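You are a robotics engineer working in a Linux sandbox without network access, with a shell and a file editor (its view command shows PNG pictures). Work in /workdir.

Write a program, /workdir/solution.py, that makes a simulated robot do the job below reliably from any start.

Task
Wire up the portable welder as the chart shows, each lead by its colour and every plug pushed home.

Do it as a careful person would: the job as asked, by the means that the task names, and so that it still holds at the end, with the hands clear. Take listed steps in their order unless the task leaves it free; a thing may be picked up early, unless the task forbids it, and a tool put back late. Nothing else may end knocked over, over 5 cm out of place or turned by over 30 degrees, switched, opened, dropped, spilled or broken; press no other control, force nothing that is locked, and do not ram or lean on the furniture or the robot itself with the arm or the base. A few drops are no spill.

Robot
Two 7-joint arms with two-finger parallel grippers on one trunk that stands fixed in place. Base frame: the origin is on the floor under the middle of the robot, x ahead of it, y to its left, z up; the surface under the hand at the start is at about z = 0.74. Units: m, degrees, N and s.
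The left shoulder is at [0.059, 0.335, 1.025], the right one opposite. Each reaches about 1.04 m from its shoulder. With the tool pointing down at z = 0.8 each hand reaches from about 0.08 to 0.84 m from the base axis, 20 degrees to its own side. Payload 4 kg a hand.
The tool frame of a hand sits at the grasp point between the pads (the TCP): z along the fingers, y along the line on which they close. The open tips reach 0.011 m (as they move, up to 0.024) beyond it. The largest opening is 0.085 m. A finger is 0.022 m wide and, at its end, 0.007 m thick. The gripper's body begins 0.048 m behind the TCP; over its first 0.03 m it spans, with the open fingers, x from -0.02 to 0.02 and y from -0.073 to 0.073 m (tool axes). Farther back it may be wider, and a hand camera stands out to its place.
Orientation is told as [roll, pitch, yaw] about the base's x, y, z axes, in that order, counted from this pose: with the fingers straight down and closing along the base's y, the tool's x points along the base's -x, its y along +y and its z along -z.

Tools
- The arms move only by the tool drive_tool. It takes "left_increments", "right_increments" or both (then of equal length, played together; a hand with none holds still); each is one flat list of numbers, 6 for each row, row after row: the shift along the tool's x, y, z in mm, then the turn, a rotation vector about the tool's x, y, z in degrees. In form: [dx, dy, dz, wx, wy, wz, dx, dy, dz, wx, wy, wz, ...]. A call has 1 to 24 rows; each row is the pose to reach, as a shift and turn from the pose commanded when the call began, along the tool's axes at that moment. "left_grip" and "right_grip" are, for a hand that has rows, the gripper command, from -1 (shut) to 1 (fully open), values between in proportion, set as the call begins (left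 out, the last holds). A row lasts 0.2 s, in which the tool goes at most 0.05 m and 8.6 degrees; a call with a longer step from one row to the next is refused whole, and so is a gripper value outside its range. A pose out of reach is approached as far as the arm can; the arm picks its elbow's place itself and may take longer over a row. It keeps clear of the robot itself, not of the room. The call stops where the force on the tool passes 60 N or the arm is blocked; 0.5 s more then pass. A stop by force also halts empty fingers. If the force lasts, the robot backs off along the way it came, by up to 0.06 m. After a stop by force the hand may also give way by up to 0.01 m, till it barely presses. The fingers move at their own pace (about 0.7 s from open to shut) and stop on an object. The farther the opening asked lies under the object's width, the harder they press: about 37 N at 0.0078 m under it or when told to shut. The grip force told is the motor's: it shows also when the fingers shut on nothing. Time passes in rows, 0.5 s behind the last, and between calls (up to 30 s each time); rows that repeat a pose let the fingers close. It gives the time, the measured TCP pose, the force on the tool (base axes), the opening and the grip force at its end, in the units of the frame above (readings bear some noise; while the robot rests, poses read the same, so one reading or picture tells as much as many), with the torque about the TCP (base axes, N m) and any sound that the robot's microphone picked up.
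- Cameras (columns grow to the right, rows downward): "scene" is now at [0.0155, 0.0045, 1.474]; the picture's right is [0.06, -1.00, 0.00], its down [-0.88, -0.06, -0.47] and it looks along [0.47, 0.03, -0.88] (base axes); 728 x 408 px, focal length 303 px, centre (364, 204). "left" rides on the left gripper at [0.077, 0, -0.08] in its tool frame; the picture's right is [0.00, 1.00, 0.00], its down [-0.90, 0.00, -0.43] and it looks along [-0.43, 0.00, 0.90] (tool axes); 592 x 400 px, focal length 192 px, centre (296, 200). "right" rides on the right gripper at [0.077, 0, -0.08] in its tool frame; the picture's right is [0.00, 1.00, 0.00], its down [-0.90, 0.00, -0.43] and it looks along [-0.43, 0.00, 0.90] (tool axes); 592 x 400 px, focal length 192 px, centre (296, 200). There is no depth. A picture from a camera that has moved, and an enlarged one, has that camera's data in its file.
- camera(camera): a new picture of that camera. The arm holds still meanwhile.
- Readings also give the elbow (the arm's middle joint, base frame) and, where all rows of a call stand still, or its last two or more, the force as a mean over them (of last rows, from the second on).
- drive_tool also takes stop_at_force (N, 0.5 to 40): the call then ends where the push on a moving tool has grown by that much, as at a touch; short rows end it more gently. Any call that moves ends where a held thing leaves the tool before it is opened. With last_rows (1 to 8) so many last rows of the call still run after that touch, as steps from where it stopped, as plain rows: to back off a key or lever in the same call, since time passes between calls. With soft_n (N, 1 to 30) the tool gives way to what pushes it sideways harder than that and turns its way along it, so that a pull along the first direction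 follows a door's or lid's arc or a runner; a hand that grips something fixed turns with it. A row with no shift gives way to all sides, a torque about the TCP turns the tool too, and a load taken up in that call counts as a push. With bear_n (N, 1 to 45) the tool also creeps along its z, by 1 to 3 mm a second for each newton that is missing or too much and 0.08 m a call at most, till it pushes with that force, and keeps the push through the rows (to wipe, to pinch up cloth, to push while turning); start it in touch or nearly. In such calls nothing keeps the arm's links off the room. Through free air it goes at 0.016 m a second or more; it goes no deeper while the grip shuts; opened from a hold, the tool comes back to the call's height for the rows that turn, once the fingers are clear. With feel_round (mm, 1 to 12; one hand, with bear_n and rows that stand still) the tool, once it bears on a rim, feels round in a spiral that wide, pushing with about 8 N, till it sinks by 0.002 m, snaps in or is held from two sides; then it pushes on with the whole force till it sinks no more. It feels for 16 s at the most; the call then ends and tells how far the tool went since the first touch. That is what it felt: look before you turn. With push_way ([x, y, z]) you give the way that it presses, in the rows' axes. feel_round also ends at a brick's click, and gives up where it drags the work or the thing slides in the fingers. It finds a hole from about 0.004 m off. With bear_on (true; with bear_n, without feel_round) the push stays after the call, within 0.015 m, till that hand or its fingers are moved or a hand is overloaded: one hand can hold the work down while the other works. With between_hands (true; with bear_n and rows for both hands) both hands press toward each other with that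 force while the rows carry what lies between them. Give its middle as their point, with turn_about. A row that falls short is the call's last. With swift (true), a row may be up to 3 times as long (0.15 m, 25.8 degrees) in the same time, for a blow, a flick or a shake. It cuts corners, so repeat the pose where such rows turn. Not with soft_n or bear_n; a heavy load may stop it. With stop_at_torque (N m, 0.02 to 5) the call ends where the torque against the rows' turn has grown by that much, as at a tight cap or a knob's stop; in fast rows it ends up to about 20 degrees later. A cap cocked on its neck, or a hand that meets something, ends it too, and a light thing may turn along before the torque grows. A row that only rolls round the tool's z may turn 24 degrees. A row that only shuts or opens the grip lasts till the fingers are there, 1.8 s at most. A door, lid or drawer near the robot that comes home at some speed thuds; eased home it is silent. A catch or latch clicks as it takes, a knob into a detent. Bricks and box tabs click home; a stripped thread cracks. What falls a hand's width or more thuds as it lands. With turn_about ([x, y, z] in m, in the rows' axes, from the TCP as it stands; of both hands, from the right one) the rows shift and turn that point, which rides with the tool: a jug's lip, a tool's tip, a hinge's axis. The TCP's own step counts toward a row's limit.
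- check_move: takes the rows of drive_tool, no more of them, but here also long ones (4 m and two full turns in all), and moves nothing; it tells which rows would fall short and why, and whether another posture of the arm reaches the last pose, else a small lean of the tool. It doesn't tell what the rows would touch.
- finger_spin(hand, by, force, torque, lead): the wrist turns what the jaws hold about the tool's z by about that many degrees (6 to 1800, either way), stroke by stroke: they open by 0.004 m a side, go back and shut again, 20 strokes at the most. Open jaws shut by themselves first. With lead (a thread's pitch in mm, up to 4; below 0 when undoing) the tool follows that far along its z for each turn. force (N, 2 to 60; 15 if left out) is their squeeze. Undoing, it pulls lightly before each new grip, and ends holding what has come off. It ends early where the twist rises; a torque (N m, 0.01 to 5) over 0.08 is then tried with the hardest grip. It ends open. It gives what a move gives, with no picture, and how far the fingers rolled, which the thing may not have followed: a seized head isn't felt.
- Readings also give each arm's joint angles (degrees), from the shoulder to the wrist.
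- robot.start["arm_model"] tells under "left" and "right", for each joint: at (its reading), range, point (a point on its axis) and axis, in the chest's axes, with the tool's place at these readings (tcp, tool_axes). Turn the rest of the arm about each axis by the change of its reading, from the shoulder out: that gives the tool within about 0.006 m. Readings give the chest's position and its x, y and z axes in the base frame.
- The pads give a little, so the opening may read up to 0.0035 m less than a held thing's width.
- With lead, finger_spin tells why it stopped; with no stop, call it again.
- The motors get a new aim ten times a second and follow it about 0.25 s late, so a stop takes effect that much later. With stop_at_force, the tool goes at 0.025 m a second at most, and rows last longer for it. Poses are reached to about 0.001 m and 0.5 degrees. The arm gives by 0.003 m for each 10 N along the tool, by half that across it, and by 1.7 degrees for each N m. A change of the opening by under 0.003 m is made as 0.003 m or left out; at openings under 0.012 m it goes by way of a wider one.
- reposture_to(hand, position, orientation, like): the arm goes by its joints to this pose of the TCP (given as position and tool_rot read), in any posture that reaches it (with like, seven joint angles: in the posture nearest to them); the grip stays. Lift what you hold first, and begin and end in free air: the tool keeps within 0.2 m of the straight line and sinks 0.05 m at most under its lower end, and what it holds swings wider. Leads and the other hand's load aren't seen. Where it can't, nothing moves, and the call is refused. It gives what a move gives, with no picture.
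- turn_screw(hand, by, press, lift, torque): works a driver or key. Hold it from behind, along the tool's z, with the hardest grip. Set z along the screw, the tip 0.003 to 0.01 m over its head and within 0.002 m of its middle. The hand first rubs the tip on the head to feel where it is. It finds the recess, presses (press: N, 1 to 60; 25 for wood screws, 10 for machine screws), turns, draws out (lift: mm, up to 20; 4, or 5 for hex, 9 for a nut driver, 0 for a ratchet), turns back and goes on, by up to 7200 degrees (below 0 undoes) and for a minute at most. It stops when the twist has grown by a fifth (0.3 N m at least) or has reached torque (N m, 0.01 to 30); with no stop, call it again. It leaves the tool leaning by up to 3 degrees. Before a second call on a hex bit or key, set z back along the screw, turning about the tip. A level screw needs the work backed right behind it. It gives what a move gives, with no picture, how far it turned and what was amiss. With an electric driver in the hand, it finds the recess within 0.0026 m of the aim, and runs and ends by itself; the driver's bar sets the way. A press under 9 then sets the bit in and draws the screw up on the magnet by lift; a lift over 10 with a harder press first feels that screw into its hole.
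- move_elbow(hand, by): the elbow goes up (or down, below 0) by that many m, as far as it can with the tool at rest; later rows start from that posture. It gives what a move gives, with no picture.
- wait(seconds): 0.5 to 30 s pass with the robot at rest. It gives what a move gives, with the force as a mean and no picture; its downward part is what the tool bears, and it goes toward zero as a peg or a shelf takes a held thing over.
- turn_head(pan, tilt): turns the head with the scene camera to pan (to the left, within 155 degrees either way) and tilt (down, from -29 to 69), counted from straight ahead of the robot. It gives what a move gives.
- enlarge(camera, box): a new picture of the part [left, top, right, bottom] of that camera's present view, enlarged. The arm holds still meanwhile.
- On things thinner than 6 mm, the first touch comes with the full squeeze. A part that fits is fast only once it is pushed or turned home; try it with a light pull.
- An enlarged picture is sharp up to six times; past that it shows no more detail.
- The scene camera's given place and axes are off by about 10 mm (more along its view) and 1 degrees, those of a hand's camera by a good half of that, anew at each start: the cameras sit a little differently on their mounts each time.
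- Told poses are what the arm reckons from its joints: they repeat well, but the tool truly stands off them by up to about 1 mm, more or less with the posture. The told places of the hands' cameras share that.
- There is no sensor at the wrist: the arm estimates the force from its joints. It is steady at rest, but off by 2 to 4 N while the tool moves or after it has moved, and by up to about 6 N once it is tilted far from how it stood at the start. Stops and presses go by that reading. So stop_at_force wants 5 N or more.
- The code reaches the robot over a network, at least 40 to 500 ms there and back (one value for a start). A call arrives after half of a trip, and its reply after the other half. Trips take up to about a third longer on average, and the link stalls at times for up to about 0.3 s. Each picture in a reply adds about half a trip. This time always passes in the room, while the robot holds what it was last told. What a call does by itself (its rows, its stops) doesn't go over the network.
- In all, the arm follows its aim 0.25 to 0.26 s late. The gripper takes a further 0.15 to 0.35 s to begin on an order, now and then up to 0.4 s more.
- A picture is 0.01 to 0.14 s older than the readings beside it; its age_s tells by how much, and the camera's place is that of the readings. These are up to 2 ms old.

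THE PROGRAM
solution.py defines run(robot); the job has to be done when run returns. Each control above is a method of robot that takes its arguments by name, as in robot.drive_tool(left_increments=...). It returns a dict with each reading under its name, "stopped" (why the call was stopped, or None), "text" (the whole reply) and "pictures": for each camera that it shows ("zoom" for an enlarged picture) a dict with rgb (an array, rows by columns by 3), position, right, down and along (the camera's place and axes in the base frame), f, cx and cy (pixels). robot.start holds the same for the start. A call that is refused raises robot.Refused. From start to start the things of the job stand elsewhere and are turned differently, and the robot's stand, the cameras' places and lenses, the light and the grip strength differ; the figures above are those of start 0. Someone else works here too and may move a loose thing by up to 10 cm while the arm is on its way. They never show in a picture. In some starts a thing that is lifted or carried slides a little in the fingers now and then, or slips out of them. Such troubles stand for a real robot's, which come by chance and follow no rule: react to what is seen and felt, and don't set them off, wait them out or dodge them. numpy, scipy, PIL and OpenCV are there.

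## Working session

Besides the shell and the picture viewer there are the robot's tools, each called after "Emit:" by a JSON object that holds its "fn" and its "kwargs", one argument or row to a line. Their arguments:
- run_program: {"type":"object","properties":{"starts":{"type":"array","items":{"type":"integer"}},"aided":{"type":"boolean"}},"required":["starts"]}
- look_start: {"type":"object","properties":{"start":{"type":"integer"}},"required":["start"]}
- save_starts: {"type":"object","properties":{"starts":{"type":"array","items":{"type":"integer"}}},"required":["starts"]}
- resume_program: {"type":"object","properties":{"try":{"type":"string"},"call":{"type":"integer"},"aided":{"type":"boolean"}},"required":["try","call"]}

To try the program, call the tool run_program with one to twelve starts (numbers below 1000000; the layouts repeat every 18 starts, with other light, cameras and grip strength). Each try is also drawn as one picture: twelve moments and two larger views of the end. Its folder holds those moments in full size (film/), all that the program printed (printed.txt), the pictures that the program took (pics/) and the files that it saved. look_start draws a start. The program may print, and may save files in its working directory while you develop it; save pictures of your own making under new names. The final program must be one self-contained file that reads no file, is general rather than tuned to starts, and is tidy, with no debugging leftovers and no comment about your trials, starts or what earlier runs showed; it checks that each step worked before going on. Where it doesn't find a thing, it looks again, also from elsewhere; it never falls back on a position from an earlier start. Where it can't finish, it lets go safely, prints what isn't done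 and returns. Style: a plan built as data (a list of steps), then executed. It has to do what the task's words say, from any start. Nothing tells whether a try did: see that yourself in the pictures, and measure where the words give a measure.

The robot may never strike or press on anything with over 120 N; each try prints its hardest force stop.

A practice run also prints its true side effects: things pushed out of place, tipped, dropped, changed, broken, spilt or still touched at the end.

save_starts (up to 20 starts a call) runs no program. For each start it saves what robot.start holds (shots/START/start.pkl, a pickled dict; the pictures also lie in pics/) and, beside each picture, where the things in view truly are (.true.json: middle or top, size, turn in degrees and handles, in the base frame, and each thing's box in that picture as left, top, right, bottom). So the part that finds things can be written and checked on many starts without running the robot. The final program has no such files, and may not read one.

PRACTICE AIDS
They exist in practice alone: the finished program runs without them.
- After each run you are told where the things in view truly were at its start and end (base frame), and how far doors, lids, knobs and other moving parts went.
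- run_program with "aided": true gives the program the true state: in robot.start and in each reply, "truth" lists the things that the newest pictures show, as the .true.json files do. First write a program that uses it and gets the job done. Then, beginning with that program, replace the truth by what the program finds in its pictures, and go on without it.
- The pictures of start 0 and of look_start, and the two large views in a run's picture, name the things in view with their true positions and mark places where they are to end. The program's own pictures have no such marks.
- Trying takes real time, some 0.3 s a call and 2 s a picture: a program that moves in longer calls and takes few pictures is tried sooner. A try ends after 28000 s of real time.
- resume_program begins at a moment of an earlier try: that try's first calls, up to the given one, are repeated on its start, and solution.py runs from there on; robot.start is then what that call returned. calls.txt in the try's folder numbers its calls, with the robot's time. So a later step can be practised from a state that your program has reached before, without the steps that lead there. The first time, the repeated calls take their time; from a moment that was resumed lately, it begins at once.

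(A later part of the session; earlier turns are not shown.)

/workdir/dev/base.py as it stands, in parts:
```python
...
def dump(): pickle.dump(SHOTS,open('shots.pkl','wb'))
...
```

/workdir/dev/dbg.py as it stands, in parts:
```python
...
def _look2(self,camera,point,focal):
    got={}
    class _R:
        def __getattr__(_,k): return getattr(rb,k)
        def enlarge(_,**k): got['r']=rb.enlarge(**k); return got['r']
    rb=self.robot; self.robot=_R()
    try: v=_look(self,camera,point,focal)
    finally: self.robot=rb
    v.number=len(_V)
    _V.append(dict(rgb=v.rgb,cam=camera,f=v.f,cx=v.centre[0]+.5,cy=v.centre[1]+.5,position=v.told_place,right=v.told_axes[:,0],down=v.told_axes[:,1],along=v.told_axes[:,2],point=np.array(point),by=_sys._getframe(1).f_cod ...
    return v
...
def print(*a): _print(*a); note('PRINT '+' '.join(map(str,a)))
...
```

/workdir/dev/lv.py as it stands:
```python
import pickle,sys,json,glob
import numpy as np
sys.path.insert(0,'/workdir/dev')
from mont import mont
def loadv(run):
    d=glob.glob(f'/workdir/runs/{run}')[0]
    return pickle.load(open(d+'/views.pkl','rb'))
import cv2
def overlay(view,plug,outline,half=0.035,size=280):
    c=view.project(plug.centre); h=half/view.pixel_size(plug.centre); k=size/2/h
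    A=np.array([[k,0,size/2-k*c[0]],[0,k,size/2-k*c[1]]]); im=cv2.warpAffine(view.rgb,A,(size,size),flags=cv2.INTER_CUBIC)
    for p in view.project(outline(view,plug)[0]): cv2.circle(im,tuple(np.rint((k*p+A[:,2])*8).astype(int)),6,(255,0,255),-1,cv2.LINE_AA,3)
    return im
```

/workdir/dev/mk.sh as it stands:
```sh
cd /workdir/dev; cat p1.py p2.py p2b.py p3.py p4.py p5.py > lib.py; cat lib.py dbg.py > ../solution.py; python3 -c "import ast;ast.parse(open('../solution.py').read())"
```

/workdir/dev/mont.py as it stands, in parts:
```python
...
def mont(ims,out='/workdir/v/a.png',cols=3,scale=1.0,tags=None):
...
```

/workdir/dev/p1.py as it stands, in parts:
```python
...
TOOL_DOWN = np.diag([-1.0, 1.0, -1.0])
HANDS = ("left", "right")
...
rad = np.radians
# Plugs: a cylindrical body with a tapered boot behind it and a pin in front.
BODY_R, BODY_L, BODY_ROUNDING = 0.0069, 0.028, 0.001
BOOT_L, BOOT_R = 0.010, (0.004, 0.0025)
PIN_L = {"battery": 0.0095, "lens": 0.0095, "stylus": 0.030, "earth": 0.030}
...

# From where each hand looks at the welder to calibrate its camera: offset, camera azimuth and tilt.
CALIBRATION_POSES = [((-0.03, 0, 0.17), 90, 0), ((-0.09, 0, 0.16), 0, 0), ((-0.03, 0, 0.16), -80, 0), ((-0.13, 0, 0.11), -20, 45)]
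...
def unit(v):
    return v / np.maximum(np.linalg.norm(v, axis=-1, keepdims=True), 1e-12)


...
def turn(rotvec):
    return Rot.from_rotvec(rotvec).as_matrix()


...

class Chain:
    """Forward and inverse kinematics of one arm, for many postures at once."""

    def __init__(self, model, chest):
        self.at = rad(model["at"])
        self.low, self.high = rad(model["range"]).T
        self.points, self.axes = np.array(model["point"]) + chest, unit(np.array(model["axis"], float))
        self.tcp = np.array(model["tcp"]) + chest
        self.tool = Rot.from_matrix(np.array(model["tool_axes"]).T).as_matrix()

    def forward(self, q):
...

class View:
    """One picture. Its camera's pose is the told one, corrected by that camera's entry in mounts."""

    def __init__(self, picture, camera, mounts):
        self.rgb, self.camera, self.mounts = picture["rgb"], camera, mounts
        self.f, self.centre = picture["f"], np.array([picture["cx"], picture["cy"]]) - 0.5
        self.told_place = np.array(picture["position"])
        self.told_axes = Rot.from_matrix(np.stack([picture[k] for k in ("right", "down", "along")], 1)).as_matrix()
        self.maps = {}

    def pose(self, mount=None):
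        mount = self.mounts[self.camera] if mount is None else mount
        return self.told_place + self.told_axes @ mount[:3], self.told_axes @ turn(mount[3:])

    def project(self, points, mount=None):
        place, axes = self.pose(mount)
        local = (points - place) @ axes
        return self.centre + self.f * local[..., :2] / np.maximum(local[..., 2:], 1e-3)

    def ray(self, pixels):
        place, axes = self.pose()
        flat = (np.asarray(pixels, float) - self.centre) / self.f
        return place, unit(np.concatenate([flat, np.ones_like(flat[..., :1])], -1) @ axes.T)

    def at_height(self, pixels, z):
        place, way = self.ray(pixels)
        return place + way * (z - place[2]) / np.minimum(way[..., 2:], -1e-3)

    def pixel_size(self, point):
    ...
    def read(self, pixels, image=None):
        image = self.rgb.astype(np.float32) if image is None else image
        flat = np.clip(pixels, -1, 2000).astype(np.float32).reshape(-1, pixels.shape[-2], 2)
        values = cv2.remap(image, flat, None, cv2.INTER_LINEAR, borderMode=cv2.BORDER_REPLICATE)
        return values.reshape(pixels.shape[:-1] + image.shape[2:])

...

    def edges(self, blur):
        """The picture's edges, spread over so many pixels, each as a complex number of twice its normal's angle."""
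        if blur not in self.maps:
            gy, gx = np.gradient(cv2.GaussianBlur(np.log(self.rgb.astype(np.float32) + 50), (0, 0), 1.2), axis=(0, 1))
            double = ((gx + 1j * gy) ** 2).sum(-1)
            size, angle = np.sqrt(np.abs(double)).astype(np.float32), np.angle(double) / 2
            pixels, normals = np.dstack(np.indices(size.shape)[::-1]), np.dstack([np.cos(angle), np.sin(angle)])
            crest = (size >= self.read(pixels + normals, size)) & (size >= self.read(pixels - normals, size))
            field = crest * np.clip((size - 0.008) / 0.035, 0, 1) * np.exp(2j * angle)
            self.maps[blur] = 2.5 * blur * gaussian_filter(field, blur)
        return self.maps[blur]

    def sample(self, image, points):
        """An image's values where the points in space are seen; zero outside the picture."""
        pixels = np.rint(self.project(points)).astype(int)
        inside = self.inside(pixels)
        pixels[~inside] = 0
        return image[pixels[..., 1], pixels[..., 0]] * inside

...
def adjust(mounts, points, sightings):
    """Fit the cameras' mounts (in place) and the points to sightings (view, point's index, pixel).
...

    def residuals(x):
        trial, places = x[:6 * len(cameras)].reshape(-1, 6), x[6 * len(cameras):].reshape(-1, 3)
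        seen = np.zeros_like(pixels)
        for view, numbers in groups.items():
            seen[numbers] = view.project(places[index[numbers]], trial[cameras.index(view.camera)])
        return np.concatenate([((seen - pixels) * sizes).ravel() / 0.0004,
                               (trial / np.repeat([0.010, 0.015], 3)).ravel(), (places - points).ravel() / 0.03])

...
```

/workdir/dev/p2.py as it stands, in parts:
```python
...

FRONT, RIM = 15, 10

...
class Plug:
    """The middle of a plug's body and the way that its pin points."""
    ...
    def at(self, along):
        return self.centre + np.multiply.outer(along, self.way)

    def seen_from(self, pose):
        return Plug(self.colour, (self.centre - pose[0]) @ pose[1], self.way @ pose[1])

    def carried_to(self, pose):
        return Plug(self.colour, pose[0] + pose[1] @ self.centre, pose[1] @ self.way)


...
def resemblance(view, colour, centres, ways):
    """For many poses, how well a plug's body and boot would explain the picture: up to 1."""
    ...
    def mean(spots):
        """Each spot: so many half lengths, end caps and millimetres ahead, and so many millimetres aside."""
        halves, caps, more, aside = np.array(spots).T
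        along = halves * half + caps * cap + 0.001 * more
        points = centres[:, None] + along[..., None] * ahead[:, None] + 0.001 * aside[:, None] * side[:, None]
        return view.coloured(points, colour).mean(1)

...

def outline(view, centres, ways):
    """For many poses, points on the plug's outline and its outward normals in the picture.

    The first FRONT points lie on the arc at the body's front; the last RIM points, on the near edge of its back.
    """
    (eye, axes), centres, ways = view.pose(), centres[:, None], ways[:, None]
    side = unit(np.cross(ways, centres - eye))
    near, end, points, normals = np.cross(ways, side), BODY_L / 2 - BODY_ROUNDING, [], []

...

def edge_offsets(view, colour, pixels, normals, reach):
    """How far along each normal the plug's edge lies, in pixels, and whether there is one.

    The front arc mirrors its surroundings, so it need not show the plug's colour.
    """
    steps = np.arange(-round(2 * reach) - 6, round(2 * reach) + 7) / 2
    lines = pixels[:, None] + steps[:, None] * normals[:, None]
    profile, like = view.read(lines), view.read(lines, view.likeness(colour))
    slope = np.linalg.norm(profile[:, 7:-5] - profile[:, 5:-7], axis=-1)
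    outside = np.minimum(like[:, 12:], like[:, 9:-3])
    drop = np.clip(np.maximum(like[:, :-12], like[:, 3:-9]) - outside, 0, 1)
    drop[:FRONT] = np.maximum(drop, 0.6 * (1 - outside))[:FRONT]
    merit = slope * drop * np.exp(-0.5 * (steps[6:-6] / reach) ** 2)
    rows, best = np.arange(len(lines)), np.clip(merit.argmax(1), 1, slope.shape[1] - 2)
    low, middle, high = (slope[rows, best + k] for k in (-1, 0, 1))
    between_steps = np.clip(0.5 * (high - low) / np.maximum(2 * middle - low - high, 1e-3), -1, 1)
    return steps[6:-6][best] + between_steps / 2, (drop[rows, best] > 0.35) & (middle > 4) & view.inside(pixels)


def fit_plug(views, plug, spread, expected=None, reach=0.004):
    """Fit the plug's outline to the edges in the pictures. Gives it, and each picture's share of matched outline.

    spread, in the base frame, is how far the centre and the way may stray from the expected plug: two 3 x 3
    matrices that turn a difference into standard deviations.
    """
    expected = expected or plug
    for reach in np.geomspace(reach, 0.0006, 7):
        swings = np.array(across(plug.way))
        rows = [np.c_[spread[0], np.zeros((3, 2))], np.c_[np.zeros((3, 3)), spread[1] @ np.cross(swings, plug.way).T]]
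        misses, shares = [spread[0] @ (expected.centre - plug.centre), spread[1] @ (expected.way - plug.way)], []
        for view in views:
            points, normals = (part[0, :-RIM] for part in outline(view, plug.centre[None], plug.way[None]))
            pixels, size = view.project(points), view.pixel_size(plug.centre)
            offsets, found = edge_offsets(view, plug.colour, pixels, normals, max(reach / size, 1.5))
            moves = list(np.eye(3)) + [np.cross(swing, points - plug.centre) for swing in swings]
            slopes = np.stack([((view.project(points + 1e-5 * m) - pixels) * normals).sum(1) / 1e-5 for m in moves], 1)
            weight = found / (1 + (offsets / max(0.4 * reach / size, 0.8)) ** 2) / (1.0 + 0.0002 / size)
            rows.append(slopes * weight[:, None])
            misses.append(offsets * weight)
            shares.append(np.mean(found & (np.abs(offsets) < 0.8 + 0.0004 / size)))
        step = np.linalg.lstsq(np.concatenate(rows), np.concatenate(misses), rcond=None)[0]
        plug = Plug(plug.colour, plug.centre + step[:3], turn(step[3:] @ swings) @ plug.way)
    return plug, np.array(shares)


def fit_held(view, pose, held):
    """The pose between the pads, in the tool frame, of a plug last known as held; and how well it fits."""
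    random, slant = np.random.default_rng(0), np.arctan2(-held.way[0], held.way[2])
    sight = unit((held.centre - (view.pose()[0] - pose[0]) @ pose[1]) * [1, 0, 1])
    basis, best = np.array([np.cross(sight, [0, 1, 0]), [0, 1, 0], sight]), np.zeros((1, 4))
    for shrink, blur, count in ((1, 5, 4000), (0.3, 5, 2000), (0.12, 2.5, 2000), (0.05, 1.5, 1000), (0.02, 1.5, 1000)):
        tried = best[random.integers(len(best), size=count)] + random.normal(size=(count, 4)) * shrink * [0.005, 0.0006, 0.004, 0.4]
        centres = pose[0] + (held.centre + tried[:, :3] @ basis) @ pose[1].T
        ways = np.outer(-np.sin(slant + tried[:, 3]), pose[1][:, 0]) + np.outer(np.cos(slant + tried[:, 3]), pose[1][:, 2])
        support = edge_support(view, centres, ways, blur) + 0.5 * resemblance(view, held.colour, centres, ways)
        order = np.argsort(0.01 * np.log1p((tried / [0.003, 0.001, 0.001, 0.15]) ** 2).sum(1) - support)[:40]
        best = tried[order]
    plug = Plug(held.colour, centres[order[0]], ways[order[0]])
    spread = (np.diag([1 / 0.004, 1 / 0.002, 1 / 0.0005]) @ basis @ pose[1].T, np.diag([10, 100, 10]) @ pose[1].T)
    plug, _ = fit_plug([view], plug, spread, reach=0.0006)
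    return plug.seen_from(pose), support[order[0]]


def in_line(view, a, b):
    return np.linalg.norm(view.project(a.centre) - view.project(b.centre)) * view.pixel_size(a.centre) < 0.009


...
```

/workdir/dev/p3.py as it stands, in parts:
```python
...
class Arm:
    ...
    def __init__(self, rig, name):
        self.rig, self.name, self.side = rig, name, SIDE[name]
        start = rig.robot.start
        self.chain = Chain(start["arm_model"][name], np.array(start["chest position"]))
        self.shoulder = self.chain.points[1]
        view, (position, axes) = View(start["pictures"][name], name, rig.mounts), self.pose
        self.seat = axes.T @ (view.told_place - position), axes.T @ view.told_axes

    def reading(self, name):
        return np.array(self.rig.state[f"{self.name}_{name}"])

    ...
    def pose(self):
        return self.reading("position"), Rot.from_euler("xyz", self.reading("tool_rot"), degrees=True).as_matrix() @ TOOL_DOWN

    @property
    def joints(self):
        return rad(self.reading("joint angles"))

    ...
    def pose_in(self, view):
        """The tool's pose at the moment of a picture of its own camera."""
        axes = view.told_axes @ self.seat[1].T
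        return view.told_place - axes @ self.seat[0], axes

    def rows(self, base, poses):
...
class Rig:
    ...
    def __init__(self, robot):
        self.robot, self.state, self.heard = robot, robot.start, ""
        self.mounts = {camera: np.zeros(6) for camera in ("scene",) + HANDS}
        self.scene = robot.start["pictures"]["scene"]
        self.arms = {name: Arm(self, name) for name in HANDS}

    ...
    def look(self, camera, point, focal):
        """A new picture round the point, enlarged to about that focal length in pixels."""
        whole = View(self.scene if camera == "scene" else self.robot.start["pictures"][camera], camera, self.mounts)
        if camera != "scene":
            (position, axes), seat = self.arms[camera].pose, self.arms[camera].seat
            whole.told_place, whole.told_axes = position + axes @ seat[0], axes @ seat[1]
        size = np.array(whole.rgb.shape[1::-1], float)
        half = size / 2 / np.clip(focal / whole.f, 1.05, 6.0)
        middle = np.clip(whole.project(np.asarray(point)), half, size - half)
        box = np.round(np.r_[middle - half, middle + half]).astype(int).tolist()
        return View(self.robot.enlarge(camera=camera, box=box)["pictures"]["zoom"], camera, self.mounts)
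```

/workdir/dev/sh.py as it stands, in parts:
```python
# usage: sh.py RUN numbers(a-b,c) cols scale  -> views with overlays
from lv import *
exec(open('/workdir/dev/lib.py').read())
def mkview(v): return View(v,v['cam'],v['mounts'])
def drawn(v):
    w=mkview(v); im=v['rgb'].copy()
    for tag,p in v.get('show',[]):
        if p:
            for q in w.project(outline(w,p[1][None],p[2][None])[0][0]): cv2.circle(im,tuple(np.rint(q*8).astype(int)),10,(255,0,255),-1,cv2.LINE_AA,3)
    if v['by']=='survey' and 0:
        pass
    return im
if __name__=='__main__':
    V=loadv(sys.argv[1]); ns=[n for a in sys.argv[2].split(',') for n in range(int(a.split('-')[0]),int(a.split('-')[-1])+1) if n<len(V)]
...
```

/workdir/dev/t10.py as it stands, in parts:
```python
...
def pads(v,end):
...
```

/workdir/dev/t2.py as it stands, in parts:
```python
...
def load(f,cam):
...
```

```bash
cd /workdir/dev; python3 - <<'E'
import re
s=open('p1.py').read()
s=s.replace('''class Chain:
    """Forward and inverse''','''def set_right(pose, hinges, offsets):
    """A told pose, corrected for small offsets in the readings of the joints whose points and axes are hinges."""
    points, axes = hinges
    return pose[0] + offsets @ np.cross(axes, pose[0] - points), turn(offsets @ axes) @ pose[1]


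class Chain:
    """Forward and inverse''')
a=s.index('class View:'); b=s.index('    def project(self')
s=s[:a]+'''class View:
    """One picture. Its camera's pose is the told one, corrected by that camera's entry in mounts.

    A mount is the camera's shift and turn in its own axes, and the offsets of the joints that carry it.
    """

    def __init__(self, picture, camera, mounts, hinges=np.zeros((2, 7, 3))):
        self.rgb, self.camera, self.mounts, self.hinges = picture["rgb"], camera, mounts, hinges
        self.f, self.centre = picture["f"], np.array([picture["cx"], picture["cy"]]) - 0.5
        axes = np.stack([picture[k] for k in ("right", "down", "along")], 1)
        self.told = np.array(picture["position"]), Rot.from_matrix(axes).as_matrix()
        self.maps, self.last = {}, (None, None)

    def pose(self, mount=None):
        mount = self.mounts[self.camera] if mount is None else mount
        if mount is not self.last[0]:
            place, axes = set_right(self.told, self.hinges, mount[6:])
            self.last = mount, (place + axes @ mount[:3], axes @ turn(mount[3:6]))
        return self.last[1]

'''+s[b:]
a=s.index('    def residuals(x):')
s=s[:a]+'''    def split(x):
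        return x[:-points.size].reshape(len(cameras), -1), x[-points.size:].reshape(-1, 3)

    def residuals(x):
        (trial, places), seen = split(x), np.zeros_like(pixels)
        for view, numbers in groups.items():
            seen[numbers] = view.project(places[index[numbers]], trial[cameras.index(view.camera)])
        return np.concatenate([((seen - pixels) * sizes).ravel() / 0.0003, (trial / MOUNT_SPREAD).ravel(),
                               (places - points).ravel() / 0.03])

    start = np.concatenate([np.ravel([mounts[c] for c in cameras]), points.ravel()])
    fit = least_squares(residuals, start, loss="soft_l1", x_scale=0.001)
    fitted, places = split(fit.x)
    mounts.update(zip(cameras, fitted))
    return places, np.linalg.norm(fit.fun[:pixels.size].reshape(-1, 2), axis=1) * 0.0003
'''
s=s.replace('''# From where each hand looks''','''# How far a camera's place and turn, and the readings of the joints that carry it, may be off.
MOUNT_SPREAD = np.repeat([0.010, 0.015, 0.002], [3, 3, 7])
# From where each hand looks''')
open('p1.py','w').write(s)
s=open('p3.py').read()
s=s.replace('''        view, (position, axes) = View(start["pictures"][name], name, rig.mounts), self.pose
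        self.seat = axes.T @ (view.told_place - position), axes.T @ view.told_axes
''','''        (place, camera_axes), (position, axes) = View(start["pictures"][name], name, rig.mounts).told, self.pose
        self.seat = axes.T @ (place - position), axes.T @ camera_axes
''')
s=s.replace('''        return self.reading("position"), Rot.from_euler("xyz", self.reading("tool_rot"), degrees=True).as_matrix() @ TOOL_DOWN
''','''        axes = Rot.from_euler("xyz", self.reading("tool_rot"), degrees=True).as_matrix() @ TOOL_DOWN
        return set_right((self.reading("position"), axes), self.hinges, self.rig.mounts[self.name][6:])

    @property
    def hinges(self):
        return np.array(self.chain.forward(self.joints[None])[2:])[:, 0]
''')
s=s.replace('''        axes = view.told_axes @ self.seat[1].T
        return view.told_place - axes @ self.seat[0], axes
''','''        place, axes = set_right(view.told, view.hinges, self.rig.mounts[self.name][6:])
        return place - axes @ self.seat[1].T @ self.seat[0], axes @ self.seat[1].T
''')
s=s.replace('{camera: np.zeros(6) for camera','{camera: 0 * MOUNT_SPREAD for camera')
a=s.index('        whole = View(self.scene if'); b=s.index('        size = np.array(whole.rgb')
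s=s[:a]+'''        whole = View(self.scene if camera == "scene" else self.robot.start["pictures"][camera], camera, self.mounts)
        hinges = whole.hinges
        if camera != "scene":
            arm = self.arms[camera]
            (position, axes), hinges = arm.pose, arm.hinges
            whole.told = position + axes @ arm.seat[0], axes @ arm.seat[1]
'''+s[b:]
s=s.replace('["pictures"]["zoom"], camera, self.mounts)','["pictures"]["zoom"], camera, self.mounts, hinges)')
open('p3.py','w').write(s)
s=open('dbg.py').read()
s=s.replace("position=v.told_place,right=v.told_axes[:,0],down=v.told_axes[:,1],along=v.told_axes[:,2]","position=v.told[0],right=v.told[1][:,0],down=v.told[1][:,1],along=v.told[1][:,2],hinges=v.hinges")
open('dbg.py','w').write(s)
s=open('sh.py').read()
s=s.replace("def mkview(v): return View(v,v['cam'],v['mounts'])","""def mkview(v,mounts=None): return View(v,v['cam'],mounts or v['mounts'],v['hinges'])
def pose_of(v,mounts=None):
    seat=v['seat'][v['cam']]; w=mkview(v,mounts); P,R=set_right(w.told,w.hinges,w.mounts[v['cam']][6:]); axes=R@seat[1].T; return P-axes@seat[0],axes""")
open('sh.py','w').write(s)
E
sh mk.sh
cat > conv.py <<'E'
# add hinges + recalibrated mounts to old runs
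from sh import *
for run,st in (('010_start13',13),('009_start9',9)):
    V=loadv(run); S,obs=pickle.load(open(f'/tmp/sight_{run}.pkl','rb')); s=pickle.load(open(f'/workdir/shots/{st}/start.pkl','rb'))
    ch={c:Chain(s['arm_model'][c],np.array(s['chest position'])) for c in HANDS}
    M={c:np.zeros(13) for c in ('scene',)+HANDS}
    for v in V:
        c=v['cam']; v['hinges']=np.zeros((2,7,3)) if c=='scene' else np.array(ch[c].forward(rad(v['state'][c+'_joint angles'])[None])[2:])[:,0]; v['mounts']=M
    W={n:mkview(V[n]) for n in {o[0] for o in obs}}
    import time; t=time.time(); P,miss=adjust(M,S,[(W[n],i,px) for n,i,px in obs if n!=101]); print(time.time()-t,np.median(miss),P[0],{k:(1000*m).round(1) for k,m in M.items()})
    pickle.dump(V,open(f'/workdir/runs/{run}/views.pkl','wb'))
E
python3 conv.py
```

```text
1.3424708843231201 0.00013187266513762158 [0.51706612 0.08471764 0.81277619] {'scene': array([-19.7,   2. ,  12.1,   0.6, -12.2,   3.9,  -0. ,  -0. ,  -0. ,
         0. ,  -0. ,  -0. ,   0. ]), 'left': array([-2. , -5.1, -4.1,  5.8,  2. ,  0.2, -0.6,  1.3, -1.4,  0.3,  0.8,
        0.2, -0. ]), 'right': array([ -3.8,  -0.7, -10.1, -10.3,   1.3, -13.8,  -2. ,  -2.8,  -0.6,
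         0.9,   1.3,  -3.9,   0.2])}
0.9495151042938232 0.0001113556044756554 [0.47327367 0.08989643 0.81225686] {'scene': array([ -0.3,  -4.6, -13.3,   4.1, -19.6,   5. ,   0. ,  -0. ,  -0. ,
         0. ,  -0. ,   0. ,  -0. ]), 'left': array([ 4.1,  1.8,  8.6,  5.9, -1.6,  0.7, -0.5, -0.6,  2.2, -0.7,  1.1,
        0.3,  0. ]), 'right': array([ -1.5,   5.8,  -8.7, -15.3,  -3.8,   1.7,   1.1,  -0.9,   0.6,
         0.7,   0. ,  -0.5,  -0.1])}
```

```bash
cd /workdir/dev; python3 - <<'E'
s=open('p2.py').read()
a=s.index('def outline('); b=s.index('def edge_offsets(')
s=s[:a]+'''def plug_shape(pin=None):
    """The edges by which a plug is known: arcs (place, radius, rounding, angles) and flanks (places, radii).

    Without a pin it is the coloured part's outline, of which the first FRONT points are the body's front.
    With a pin's length it is what the hand's camera sees of a plug between the pads.
    """
    back, boot = -BODY_L / 2, np.linspace(0.6, 0.95, 3)
    arcs = [(BODY_L / 2 - ROUNDING, BODY_R, ROUNDING, np.linspace(20, 160, FRONT))]
    flanks = [(back - BOOT_L * boot, np.interp(boot, (0, 1), BOOT_R))]
    if pin is None:
        return (arcs + [(back + ROUNDING, BODY_R, ROUNDING, -np.r_[10:41:10, 140:171:10])],
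                flanks + [(np.linspace(-0.012, 0.012, 10), np.full(10, BODY_R))])
    arcs += [(back + ROUNDING, BODY_R, ROUNDING, -np.r_[30:51:10, 130:151:10]),
             (back + ROUNDING, BODY_R, ROUNDING, np.linspace(35, 145, 6)),
             (back, BOOT_R[0], 0.0, np.linspace(20, 160, 6)), (back - BOOT_L, BOOT_R[1], 0.0, np.linspace(20, 160, 6)),
             (BODY_L / 2 + pin - PIN_ROUNDING, PIN_R, PIN_ROUNDING, np.linspace(45, 135, 7))]
    return arcs, flanks + [(np.linspace(0.008, 0.013, 5), np.full(5, BODY_R))]


def outline(view, centres, ways, shape):
    """For many poses, points on the edges of the plug's shape and their outward normals in the picture."""
    (eye, axes), centres, ways = view.pose(), centres[:, None], ways[:, None]
    side = unit(np.cross(ways, centres - eye))
    near, points, normals = np.cross(ways, side), [], []
    for along, radius, rounding, degrees in shape[0]:
        middle, angles = centres + along * ways, rad(degrees)[:, None]
        radial = np.cos(angles) * side + np.sin(angles) * near * np.sign(((middle - eye) * ways).sum(-1, keepdims=True))
        ring = middle + (radius - rounding) * radial
        out = unit(np.cross(np.cross(ways, radial), ring - eye))
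        normals.append(out * np.sign((out * radial).sum(-1, keepdims=True)))
        points.append(ring + rounding * normals[-1])
    for (along, radii), sign in product(shape[1], (-1, 1)):
        lean = np.clip(radii[:, None] / np.abs(((centres - eye) * near).sum(-1, keepdims=True)), 0, 0.9)
        out = sign * np.sqrt(1 - lean ** 2) * side + lean * near
        points.append(centres + along[:, None] * ways + radii[:, None] * out)
        normals.append(out - np.polyfit(along, radii, 1)[0] * ways)
    return np.concatenate(points, 1), unit(np.concatenate(normals, 1) @ axes[:, :2])


def edge_support(view, centres, ways, shape, blur):
    """For many poses, the share of the shape's edges that run along edges in the picture."""
    points, normals = outline(view, centres, ways, shape)
    field = view.read(view.project(points), view.edges(blur))
    along = (field[..., 0] + 1j * field[..., 1]) * (normals[..., 0] - 1j * normals[..., 1]) ** 2
    return np.minimum(along.real, 1).mean(1)


'''+s[b:]
s=s.replace("(part[0, :-RIM] for part in outline(view, plug.centre[None], plug.way[None]))","(part[0] for part in outline(view, plug.centre[None], plug.way[None], plug_shape()))")
s=s.replace("FRONT, RIM = 15, 10","FRONT = 15")
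a=s.index('def fit_held('); b=s.index('def in_line(')
s=s[:a]+'''def fit_held(view, pose, held, pin):
    """The pose between the pads, in the tool frame, of a plug last known as held; and how well it fits."""
    random, slant, shape = np.random.default_rng(0), np.arctan2(-held.way[0], held.way[2]), plug_shape(pin)
    sight = unit((held.centre - (view.pose()[0] - pose[0]) @ pose[1]) * [1, 0, 1])
    basis, best = np.array([np.cross(sight, [0, 1, 0]), [0, 1, 0], sight]), np.zeros((1, 4))
    stages = [(1, 5, 4000), (0.3, 5, 2000), (0.12, 2.5, 2000), (0.05, 2.5, 1000)] + [(0.03, 0, 700)] * 4
    for shrink, blur, count in stages:
        noise = random.normal(size=(count, 4)) * shrink * [0.005, 0.001, 0.004, 0.4]
        one, other = best[random.integers(len(best), size=(2, count))]
        tried = one + noise + (blur == 0) * random.normal(size=(count, 1)) * (one - other)
        centres = pose[0] + (held.centre + tried[:, :3] @ basis) @ pose[1].T
        ways = np.outer(-np.sin(slant + tried[:, 3]), pose[1][:, 0]) + np.outer(np.cos(slant + tried[:, 3]), pose[1][:, 2])
        support = edge_support(view, centres, ways, shape, blur)
        coloured = 0.5 * resemblance(view, held.colour, centres, ways) if blur else 0
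        order = np.argsort(0.004 * np.log1p((tried / [0.003, 0.002, 0.002, 0.15]) ** 2).sum(1) - support - coloured)[:40]
        best = tried[order]
    return Plug(held.colour, centres[order[0]], ways[order[0]]).seen_from(pose), support[order[0]]


'''+s[b:]
open('p2.py','w').write(s)
s=open('p1.py').read()
s=s.replace("BODY_R, BODY_L, BODY_ROUNDING = 0.0069, 0.028, 0.001","BODY_R, BODY_L, ROUNDING = 0.00695, 0.028, 0.001\nPIN_R, PIN_ROUNDING = 0.0029, 0.001")
s=s.replace("(0.004, 0.0025)","(0.004, 0.0027)")
a=s.index('    def edges(self'); b=s.index('    def sample(self')
s=s[:a]+'''    def edges(self, blur):
        """The picture's edges, each as a vector at twice its normal's angle: thinned and then spread, or with no blur as they are."""
        if blur not in self.maps:
            gy, gx = np.gradient(cv2.GaussianBlur(np.log(self.rgb.astype(np.float32) + 50), (0, 0), 1.2), axis=(0, 1))
            double = ((gx + 1j * gy) ** 2).sum(-1)
            size, angle = np.sqrt(np.abs(double)).astype(np.float32), np.angle(double) / 2
            pixels, normals = np.dstack(np.indices(size.shape)[::-1]), np.dstack([np.cos(angle), np.sin(angle)])
            ahead, behind = self.read(pixels + normals, size), self.read(pixels - normals, size)
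            if blur:
                strength = 2.5 * blur * (size >= np.maximum(ahead, behind)) * np.clip((size - 0.008) / 0.035, 0, 1)
            else:
                strength = size / (0.02 + cv2.dilate(size, np.ones((5, 5))))
            field = strength[..., None] * np.dstack([np.cos(2 * angle), np.sin(2 * angle)])
            self.maps[blur] = gaussian_filter(field, (blur, blur, 0)).astype(np.float32)
        return self.maps[blur]

'''+s[b:]
open('p1.py','w').write(s)
s=open('sh.py').read()
s=s.replace("outline(w,p[1][None],p[2][None])","outline(w,p[1][None],p[2][None],plug_shape(PIN[p[0]] if tag=='held' else None))")
s=s.replace("def mkview","PIN=dict(red=.03,green=.03,blue=.0095,yellow=.0095)\ndef mkview")
open('sh.py','w').write(s)
E
sh mk.sh
cat > t17.py <<'E'
from sh import *
import time
def truth(v,c,mid):
    T=v['truth']
    if not T: return None
    T=T['things'] if isinstance(T,dict) else T
    T=[x for x in T if x['name']==c+' plug']
    return min(T,key=lambda x:np.linalg.norm(mid-x['centre'])) if T else None
V=loadv(sys.argv[1]); out=[]; ims=[]
for n,v in enumerate(V):
    if v['by']!='look_in_hand': continue
    c,ce,w=v['show'][0][1]; P=pose_of(v); W=mkview(v)
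    old=Plug(c,ce,w).seen_from(P); old=Plug(c,old.centre*[1,0,1]+[.003,0,-.004],unit(old.way*[1,0,1]))
    t=time.time(); new,sup=fit_held(W,P,old,PIN[c]); t=time.time()-t
    g=new.carried_to(P); out.append((n,c,g.centre,g.way)); v['show']=[('held',(c,g.centre,g.way))]
    mid=g.at(0.01 if c in('red','green') else 0); x=truth(v,c,mid); e=''
    if x: e=np.r_[1000*(mid-x['centre'])@P[1],np.degrees(np.arccos(abs(g.way[2])))-min(x['tilt'],180-x['tilt']),min(x['tilt'],180-x['tilt'])].round(1)
    print(n,v['cam'][0],c,(1000*new.centre).round(1),np.degrees(np.arctan2(-new.way[0],new.way[2])).round(1),round(sup,2),e)
    if n in (20,35,58,36,47,67,90,91):
        cc=W.project(g.centre).astype(int); ims.append(cv2.resize(drawn(v)[max(cc[1]-150,0):cc[1]+200,cc[0]-70:cc[0]+70],None,fx=2,fy=2,interpolation=cv2.INTER_CUBIC))
print(t); mont(ims[:6],cols=6,scale=1); pickle.dump(out,open(f'/tmp/held_{sys.argv[1]}.pkl','wb'))
E
python3 t17.py 010_start13
```

```text
18 l blue [-6.4 -0.3 22.9] 78.9 0.49 [-1.6 -0.8  0.7 -0.7 90. ]
20 l blue [-7.4 -0.3 24.1] 79.9 0.55 [-1.7  0.7  2.8 -1.   4. ]
21 l blue [-6.9 -0.3 23.5] 79.7 0.56 [-1.  -0.3  1.5 -0.1  4. ]
22 l blue [-7.  -0.3 23.8] 77.6 0.54 [-1.2  0.5  2.1 -1.   7. ]
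23 l blue [-6.9 -0.3 23.7] 77.7 0.56 [-1.1  0.5  1.9 -0.4  4. ]
24 l blue [-6.9 -0.3 24. ] 75.1 0.5 [-1.4  0.2  2.3 -0.2  6. ]
33 r red [-6.7 -0.8 23.2] 82.0 0.54 [-0.3  0.1  1.5 -0.3 90. ]
35 r red [-7.3 -0.7 23.9] 83.2 0.59 [-0.9 -0.2  2.1 -0.5  3. ]
36 r red [-6.7 -0.7 23.3] 82.5 0.58 [-0.4 -0.9  1.1  0.6  4. ]
37 r red [-6.  -0.7 23.3] 79.8 0.6 [-0.1 -0.3  1.3  0.2  8. ]
38 r red [-7.3 -0.7 24.8] 81.0 0.53 [-1.7 -0.7  3.3 -1.1  6. ]
39 r red [-6.4 -0.8 23.7] 80.4 0.52 [-0.2 -1.1  2.4 -0.5  6. ]
40 r red [-6.2 -0.6 23.7] 77.1 0.6 [-0.7 -0.7  2.   0.4  9. ]
45 r red [-6.2 -0.7 23.8] 82.1 0.55 [-0.2  0.1  1.3 -0.4 90. ]
47 r red [-6.1 -0.7 23.9] 82.4 0.61 [-0.1 -0.4  1.3  0.1  6. ]
48 r red [-6.7 -0.6 24.6] 82.7 0.6 [-0.8 -0.1  2.  -0.4  7. ]
49 r red [-5.9 -0.7 23.9] 82.9 0.57 [-0.1 -0.6  1.3  0.5  7. ]
50 r red [-6.  -0.6 24. ] 83.1 0.6 [-0.3 -1.3  1.6  0.2  6. ]
51 r red [-5.  -0.8 23. ] 84.0 0.56 [ 0.3 -0.3  1.1  0.9  4. ]
56 r yellow [-6.5 -0.7 24.7] 83.7 0.53 [-1.   0.2  1.5 -1.  90. ]
58 r yellow [-6.7 -0.7 25.5] 85.1 0.56 [-1.1 -0.6  2.3 -0.6  2. ]
59 r yellow [-7.3 -0.6 26.3] 85.5 0.58 [-1.5 -0.6  3.5 -1.4  6. ]
60 r yellow [-6.9 -0.6 26. ] 85.2 0.56 [-1.3 -0.6  2.6 -0.6  6. ]
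61 r yellow [-6.5 -0.7 25.5] 84.7 0.57 [-0.6  0.   2.3 -0.6  7. ]
62 r yellow [-7.4 -0.6 26.5] 86.0 0.6 [-1.9 -0.2  2.9 -1.7  8. ]
67 r yellow [-7.2 -0.6 23.7] 81.6 0.48 [-2.4  0.4  3.1  1.4 83. ]
69 r yellow [-7.1 -0.7 23.3] 81.1 0.51 [-1.  -0.6  2.7 -1.4  2. ]
70 r yellow [-8.3 -0.7 23.7] 83.9 0.53 [-1.8 -0.4  2.8 -1.5  2. ]
71 r yellow [-8.5 -0.7 23.8] 84.2 0.54 [-1.8 -0.1  3.5 -2.   4. ]
72 r yellow [-8.1 -0.7 23.5] 84.5 0.59 [-1.1 -0.5  2.9 -1.7  6. ]
73 r yellow [-8.1 -0.7 23.7] 84.3 0.54 [-1.5 -0.4  3.2 -1.5  5. ]
74 r yellow [-7.5 -0.7 22.9] 84.1 0.53 [-1.1 -1.   1.8 -1.2  5. ]
79 l green [-5.5 -0.3 21.5] 78.9 0.54 [-0.  -0.2 -0.1 -0.1 90. ]
81 l green [-6.6 -0.3 23. ] 79.8 0.57 [-1.2  0.1  2.1  0.2  2. ]
82 l green [-6.6 -0.3 23. ] 80.0 0.54 [-1.2  0.6  2.3 -0.2  3. ]
88 l green [-6.3 -0.4 21.9] 80.3 0.57 [ 1.2 -0.6 -1.  -0.5 90. ]
90 l green [-6.4 -0.4 22.1] 80.8 0.53 [-0.2 -0.6  0.5  0.7  3. ]
91 l green [-6.8 -0.4 22.6] 81.1 0.55 [-0.4 -1.   1.2  0.4  4. ]
92 l green [-7.2 -0.3 23. ] 81.4 0.56 [-0.7 -0.7  1.9 -0.3  5. ]
93 l green [-6.1 -0.3 22.3] 87.3 0.49 [-0.9 -0.3  1.8 -0.5  1. ]
94 l green [-6.5 -0.3 22.7] 87.5 0.48 [-1.2 -0.7  2.2 -1.2  6. ]
95 l green [-5.7 -0.3 22.1] 91.4 0.47 [-2.3 -1.1  2.5 -1.7  3. ]
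100 l green [-7.3 -0.4 17.7] 81.3 0.57 [ 1.2 -0.5 -0.4 -0.2 82. ]
102 l green [-8.4 -0.3 18.6] 81.7 0.54 [-0.4 -0.6  2.  -0.2  6. ]
103 l green [-8.7 -0.3 18.9] 82.1 0.58 [-1.  -1.   2.5 -0.7  5. ]
104 l green [-7.8 -0.3 18.9] 87.9 0.48 [-1.5 -0.9  1.7  0.9  0. ]
105 l green [-7.8 -0.3 18.9] 87.9 0.45 [-1.1 -0.8  1.9 -0.9  7. ]
106 l green [-7.9 -0.3 19.1] 92.7 0.43 [-1.6 -0.5  2.2 -3.5  5. ]
0.23682475090026855
```

View /workdir/v/a.png

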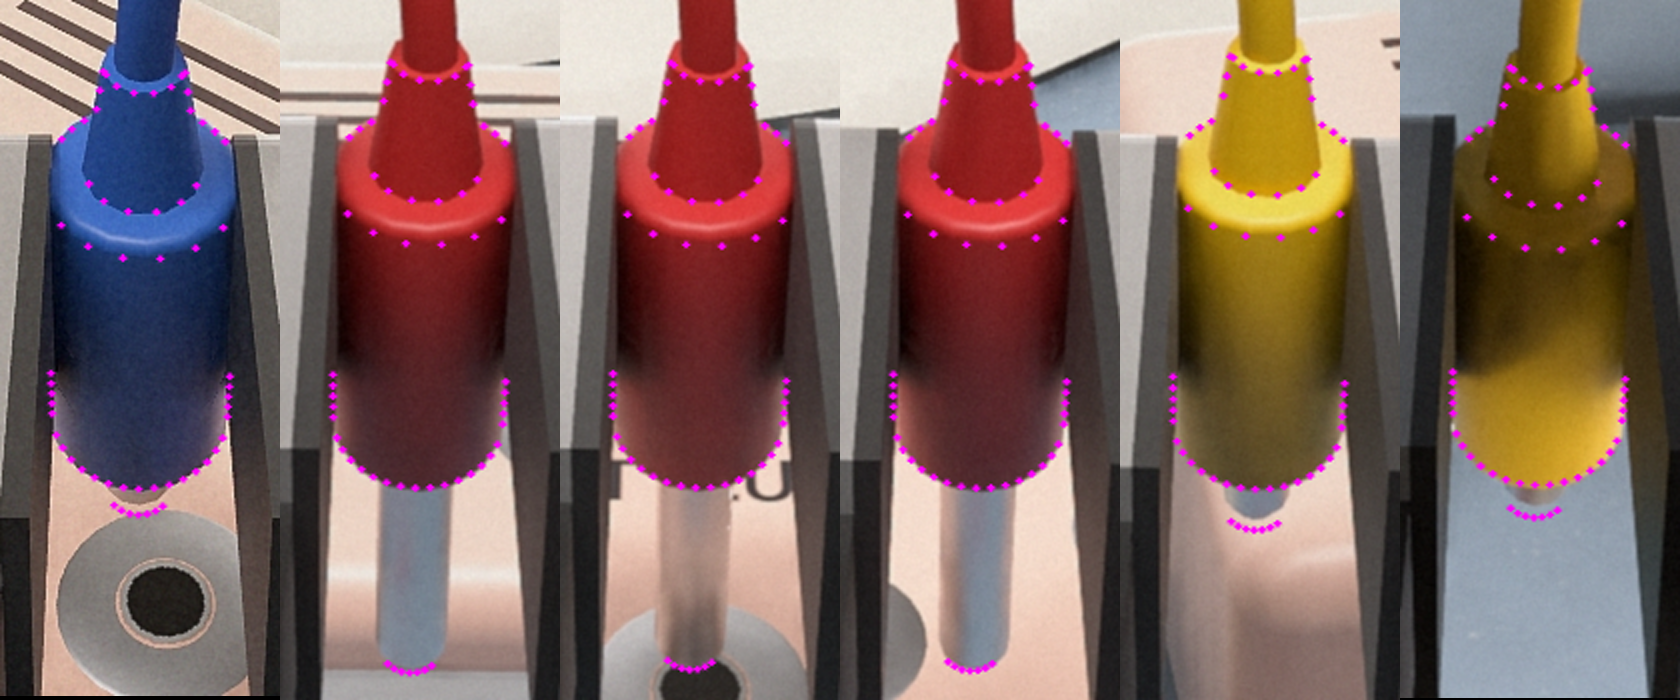

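```bash
cd /workdir/dev; cat > t18.py <<'E'
from sh import *
from scipy.optimize import minimize
D=[]
for run in ('010_start13','009_start9'):
    V=loadv(run); H=pickle.load(open(f'/tmp/held_{run}.pkl','rb'))
    seen=0
    for n,c,ce,w in H[::2]:
        v=V[n]; W=mkview(v); W.edges(0); P=pose_of(v); T=None
        if v['truth']:
            TT=v['truth']; TT=TT['things'] if isinstance(TT,dict) else TT; mid=ce+w*(0.01 if c in('red','green') else 0)
            T=min([x for x in TT if x['name']==c+' plug'],key=lambda x:np.linalg.norm(mid-x['centre']))
        D.append([W,P,c,Plug(c,ce,w).seen_from(P),T])
names=['fr','br','bR','b0','b1','bl','ps','pl','pr','pR','L']; x=np.array([1,1,6.95,4,2.7,10,8.3,30,1,2.9,28.]); R=float(sys.argv[1])
def shape(x,c):
    fr,br,bR,b0,b1,bl,ps,pl,pr,pR,L=x/1000; pin=pl if c in('red','green') else ps; back,boot=-L/2,np.linspace(.6,.95,3); r=R/1000
    return ([(L/2-fr,r,fr,np.linspace(20,160,15)),(back+br,bR,br,-np.r_[30:51:10,130:151:10]),(back,b0,0.,np.linspace(20,160,6)),(back-bl,b1,0.,np.linspace(20,160,6)),(L/2+pin-pr,pR,pr,np.linspace(45,135,7))],
      [(back-bl*boot,np.interp(boot,(0,1),(b0,b1))),(np.linspace(.009,.013,5),np.full(5,r))])
rng=np.random.default_rng(0)
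def refit(d,x):
    W,P,c,h,T=d; sl=np.arctan2(-h.way[0],h.way[2]); sight=unit((h.centre-(W.pose()[0]-P[0])@P[1])*[1,0,1]); B=np.array([np.cross(sight,[0,1,0]),[0,1,0],sight]); best=np.zeros((2,4))
    for k in range(5):
        a,b=best[rng.integers(len(best),size=(2,300))]; t=a+rng.normal(size=(300,4))*[1e-4,3e-5,4e-4,.008]*(1 if k<3 else .4)+rng.normal(size=(300,1))*(a-b)
        ce=h.centre+t[:,:3]@B; w=np.c_[-np.sin(sl+t[:,3]),0*t[:,3],np.cos(sl+t[:,3])]
        s=edge_support(W,P[0]+ce@P[1].T,w@P[1].T,shape(x,c),0); o=np.argsort(-s)[:20]; best=t[o]
    d[3]=Plug(c,ce[o[0]],w[o[0]]); return s[o[0]]
def total(x): 
    return np.mean([edge_support(W,h.carried_to(P).centre[None],h.carried_to(P).way[None],shape(x,c),0)[0] for W,P,c,h,T in D])
for it in range(4):
    s=np.mean([refit(d,x) for d in D]); E=[]
    for W,P,c,h,T in D:
        if T: g=h.carried_to(P); E.append(np.r_[1000*(g.at(0.01 if c in('red','green') else 0)-T['centre'])@P[1],np.degrees(np.arccos(abs(g.way[2])))-min(T['tilt'],180-T['tilt'])])
    print(round(s,3),dict(zip(names,x.round(2).tolist())),np.mean(E,0).round(1),np.std(E,0).round(1))
    for k,nm in enumerate(names):
        if nm in('L','bR','pR'): 
            if nm=='bR': x[k]=R
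            continue
        tr=x[k]+np.linspace(-1,1,11)*(0.15 if nm in('b0','b1') else .6); x[k]=tr[np.argmax([total(np.r_[x[:k],t,x[k+1:]]) for t in tr])]
E
python3 t17.py 009_start9 >/dev/null; python3 t18.py 6.95 & python3 t18.py 6.85 > /tmp/o2; wait; cat /tmp/o2
```

```text
Traceback (most recent call last):
  File "/workdir/dev/t17.py", line 16, in <module>
    mid=g.at(0.01 if c in('red','green') else 0); x=truth(v,c,mid); e=''
                                                    ~~~~~^^^^^^^^^
  File "/workdir/dev/t17.py", line 4, in truth
    T=v['truth']
      ~^^^^^^^^^
KeyError: 'truth'
Traceback (most recent call last):
  File "/workdir/dev/t18.py", line 5, in <module>
    V=loadv(run); H=pickle.load(open(f'/tmp/held_{run}.pkl','rb'))
                                ~~~~^^^^^^^^^^^^^^^^^^^^^^^^^^^^^
FileNotFoundError: [Errno 2] No such file or directory: '/tmp/held_009_start9.pkl'
Traceback (most recent call last):
  File "/workdir/dev/t18.py", line 5, in <module>
    V=loadv(run); H=pickle.load(open(f'/tmp/held_{run}.pkl','rb'))
                                ~~~~^^^^^^^^^^^^^^^^^^^^^^^^^^^^^
FileNotFoundError: [Errno 2] No such file or directory: '/tmp/held_009_start9.pkl'
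```

```bash
cd /workdir/dev; sed -i "s/T=v\['truth'\]$/T=v.get('truth')/" t17.py; sed -i "s/if v\['truth'\]:/if v.get('truth'):/" t18.py; python3 t17.py 009_start9 | tail -32 | awk 'NR%2'; python3 t18.py 6.95 & python3 t18.py 6.85 > /tmp/o2; wait; cat /tmp/o2
```

```text
54 l red [ 2.  -0.  24.7] 112.4 0.42 
61 l red [-4.  -0.1 23.9] 70.6 0.58 
63 l red [-3.3 -0.1 23.1] 70.1 0.56 
65 l red [-0.9  0.1 21.5] 83.5 0.45 
67 l red [-0.9  0.1 21.5] 83.7 0.49 
69 l red [ 1.7  0.  21.1] 94.3 0.52 
75 r yellow [-6.5  0.7 24.9] 72.8 0.55 
78 r yellow [-6.4  0.7 25. ] 73.1 0.59 
80 r yellow [-6.1  0.7 25.2] 69.0 0.57 
82 r yellow [-5.6  0.7 24.8] 65.8 0.57 
84 r yellow [-6.6  0.7 26.2] 62.9 0.57 
91 r yellow [-8.6  0.6 29.6] 71.5 0.35 
93 r yellow [-6.9  0.6 25.7] 74.3 0.4 
95 r yellow [-8.1  0.5 30.6] 67.8 0.37 
97 r yellow [-7.9  0.7 31.3] 66.2 0.38 
99 r yellow [-7.5  0.6 31.4] 64.2 0.39 
0.572 {'fr': 1.0, 'br': 1.0, 'bR': 6.95, 'b0': 4.0, 'b1': 2.7, 'bl': 10.0, 'ps': 8.3, 'pl': 30.0, 'pr': 1.0, 'pR': 2.9, 'L': 28.0} [-0.7 -0.4  1.7 -0.3] [0.6 0.4 0.9 0.7]
0.576 {'fr': 1.0, 'br': 1.0, 'bR': 6.95, 'b0': 4.03, 'b1': 2.7, 'bl': 10.0, 'ps': 8.18, 'pl': 29.88, 'pr': 1.0, 'pR': 2.9, 'L': 28.0} [-0.8 -0.4  1.8 -0.4] [0.6 0.4 0.9 0.6]
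0.578 {'fr': 1.0, 'br': 1.0, 'bR': 6.95, 'b0': 4.06, 'b1': 2.7, 'bl': 10.0, 'ps': 8.18, 'pl': 29.76, 'pr': 1.0, 'pR': 2.9, 'L': 28.0} [-0.9 -0.4  1.9 -0.5] [0.6 0.4 0.8 0.6]
0.579 {'fr': 1.0, 'br': 1.0, 'bR': 6.95, 'b0': 4.09, 'b1': 2.7, 'bl': 10.0, 'ps': 8.18, 'pl': 29.64, 'pr': 1.0, 'pR': 2.9, 'L': 28.0} [-1.  -0.4  2.  -0.6] [0.6 0.4 0.8 0.6]
0.573 {'fr': 1.0, 'br': 1.0, 'bR': 6.95, 'b0': 4.0, 'b1': 2.7, 'bl': 10.0, 'ps': 8.3, 'pl': 30.0, 'pr': 1.0, 'pR': 2.9, 'L': 28.0} [-0.2 -0.4  1.  -0.1] [0.6 0.4 0.8 0.7]
0.582 {'fr': 0.88, 'br': 1.12, 'bR': 6.85, 'b0': 4.0, 'b1': 2.7, 'bl': 10.0, 'ps': 8.18, 'pl': 29.76, 'pr': 1.0, 'pR': 2.9, 'L': 28.0} [ 0.  -0.5  0.9  0. ] [0.5 0.4 0.8 0.5]
0.583 {'fr': 0.88, 'br': 1.12, 'bR': 6.85, 'b0': 4.03, 'b1': 2.7, 'bl': 10.0, 'ps': 8.18, 'pl': 29.64, 'pr': 1.0, 'pR': 2.9, 'L': 28.0} [-0.1 -0.5  0.9 -0. ] [0.5 0.4 0.8 0.5]
0.584 {'fr': 0.88, 'br': 1.12, 'bR': 6.85, 'b0': 4.03, 'b1': 2.73, 'bl': 10.0, 'ps': 8.18, 'pl': 29.64, 'pr': 1.0, 'pR': 2.9, 'L': 28.0} [-0.1 -0.5  0.9 -0. ] [0.5 0.4 0.8 0.5]
```

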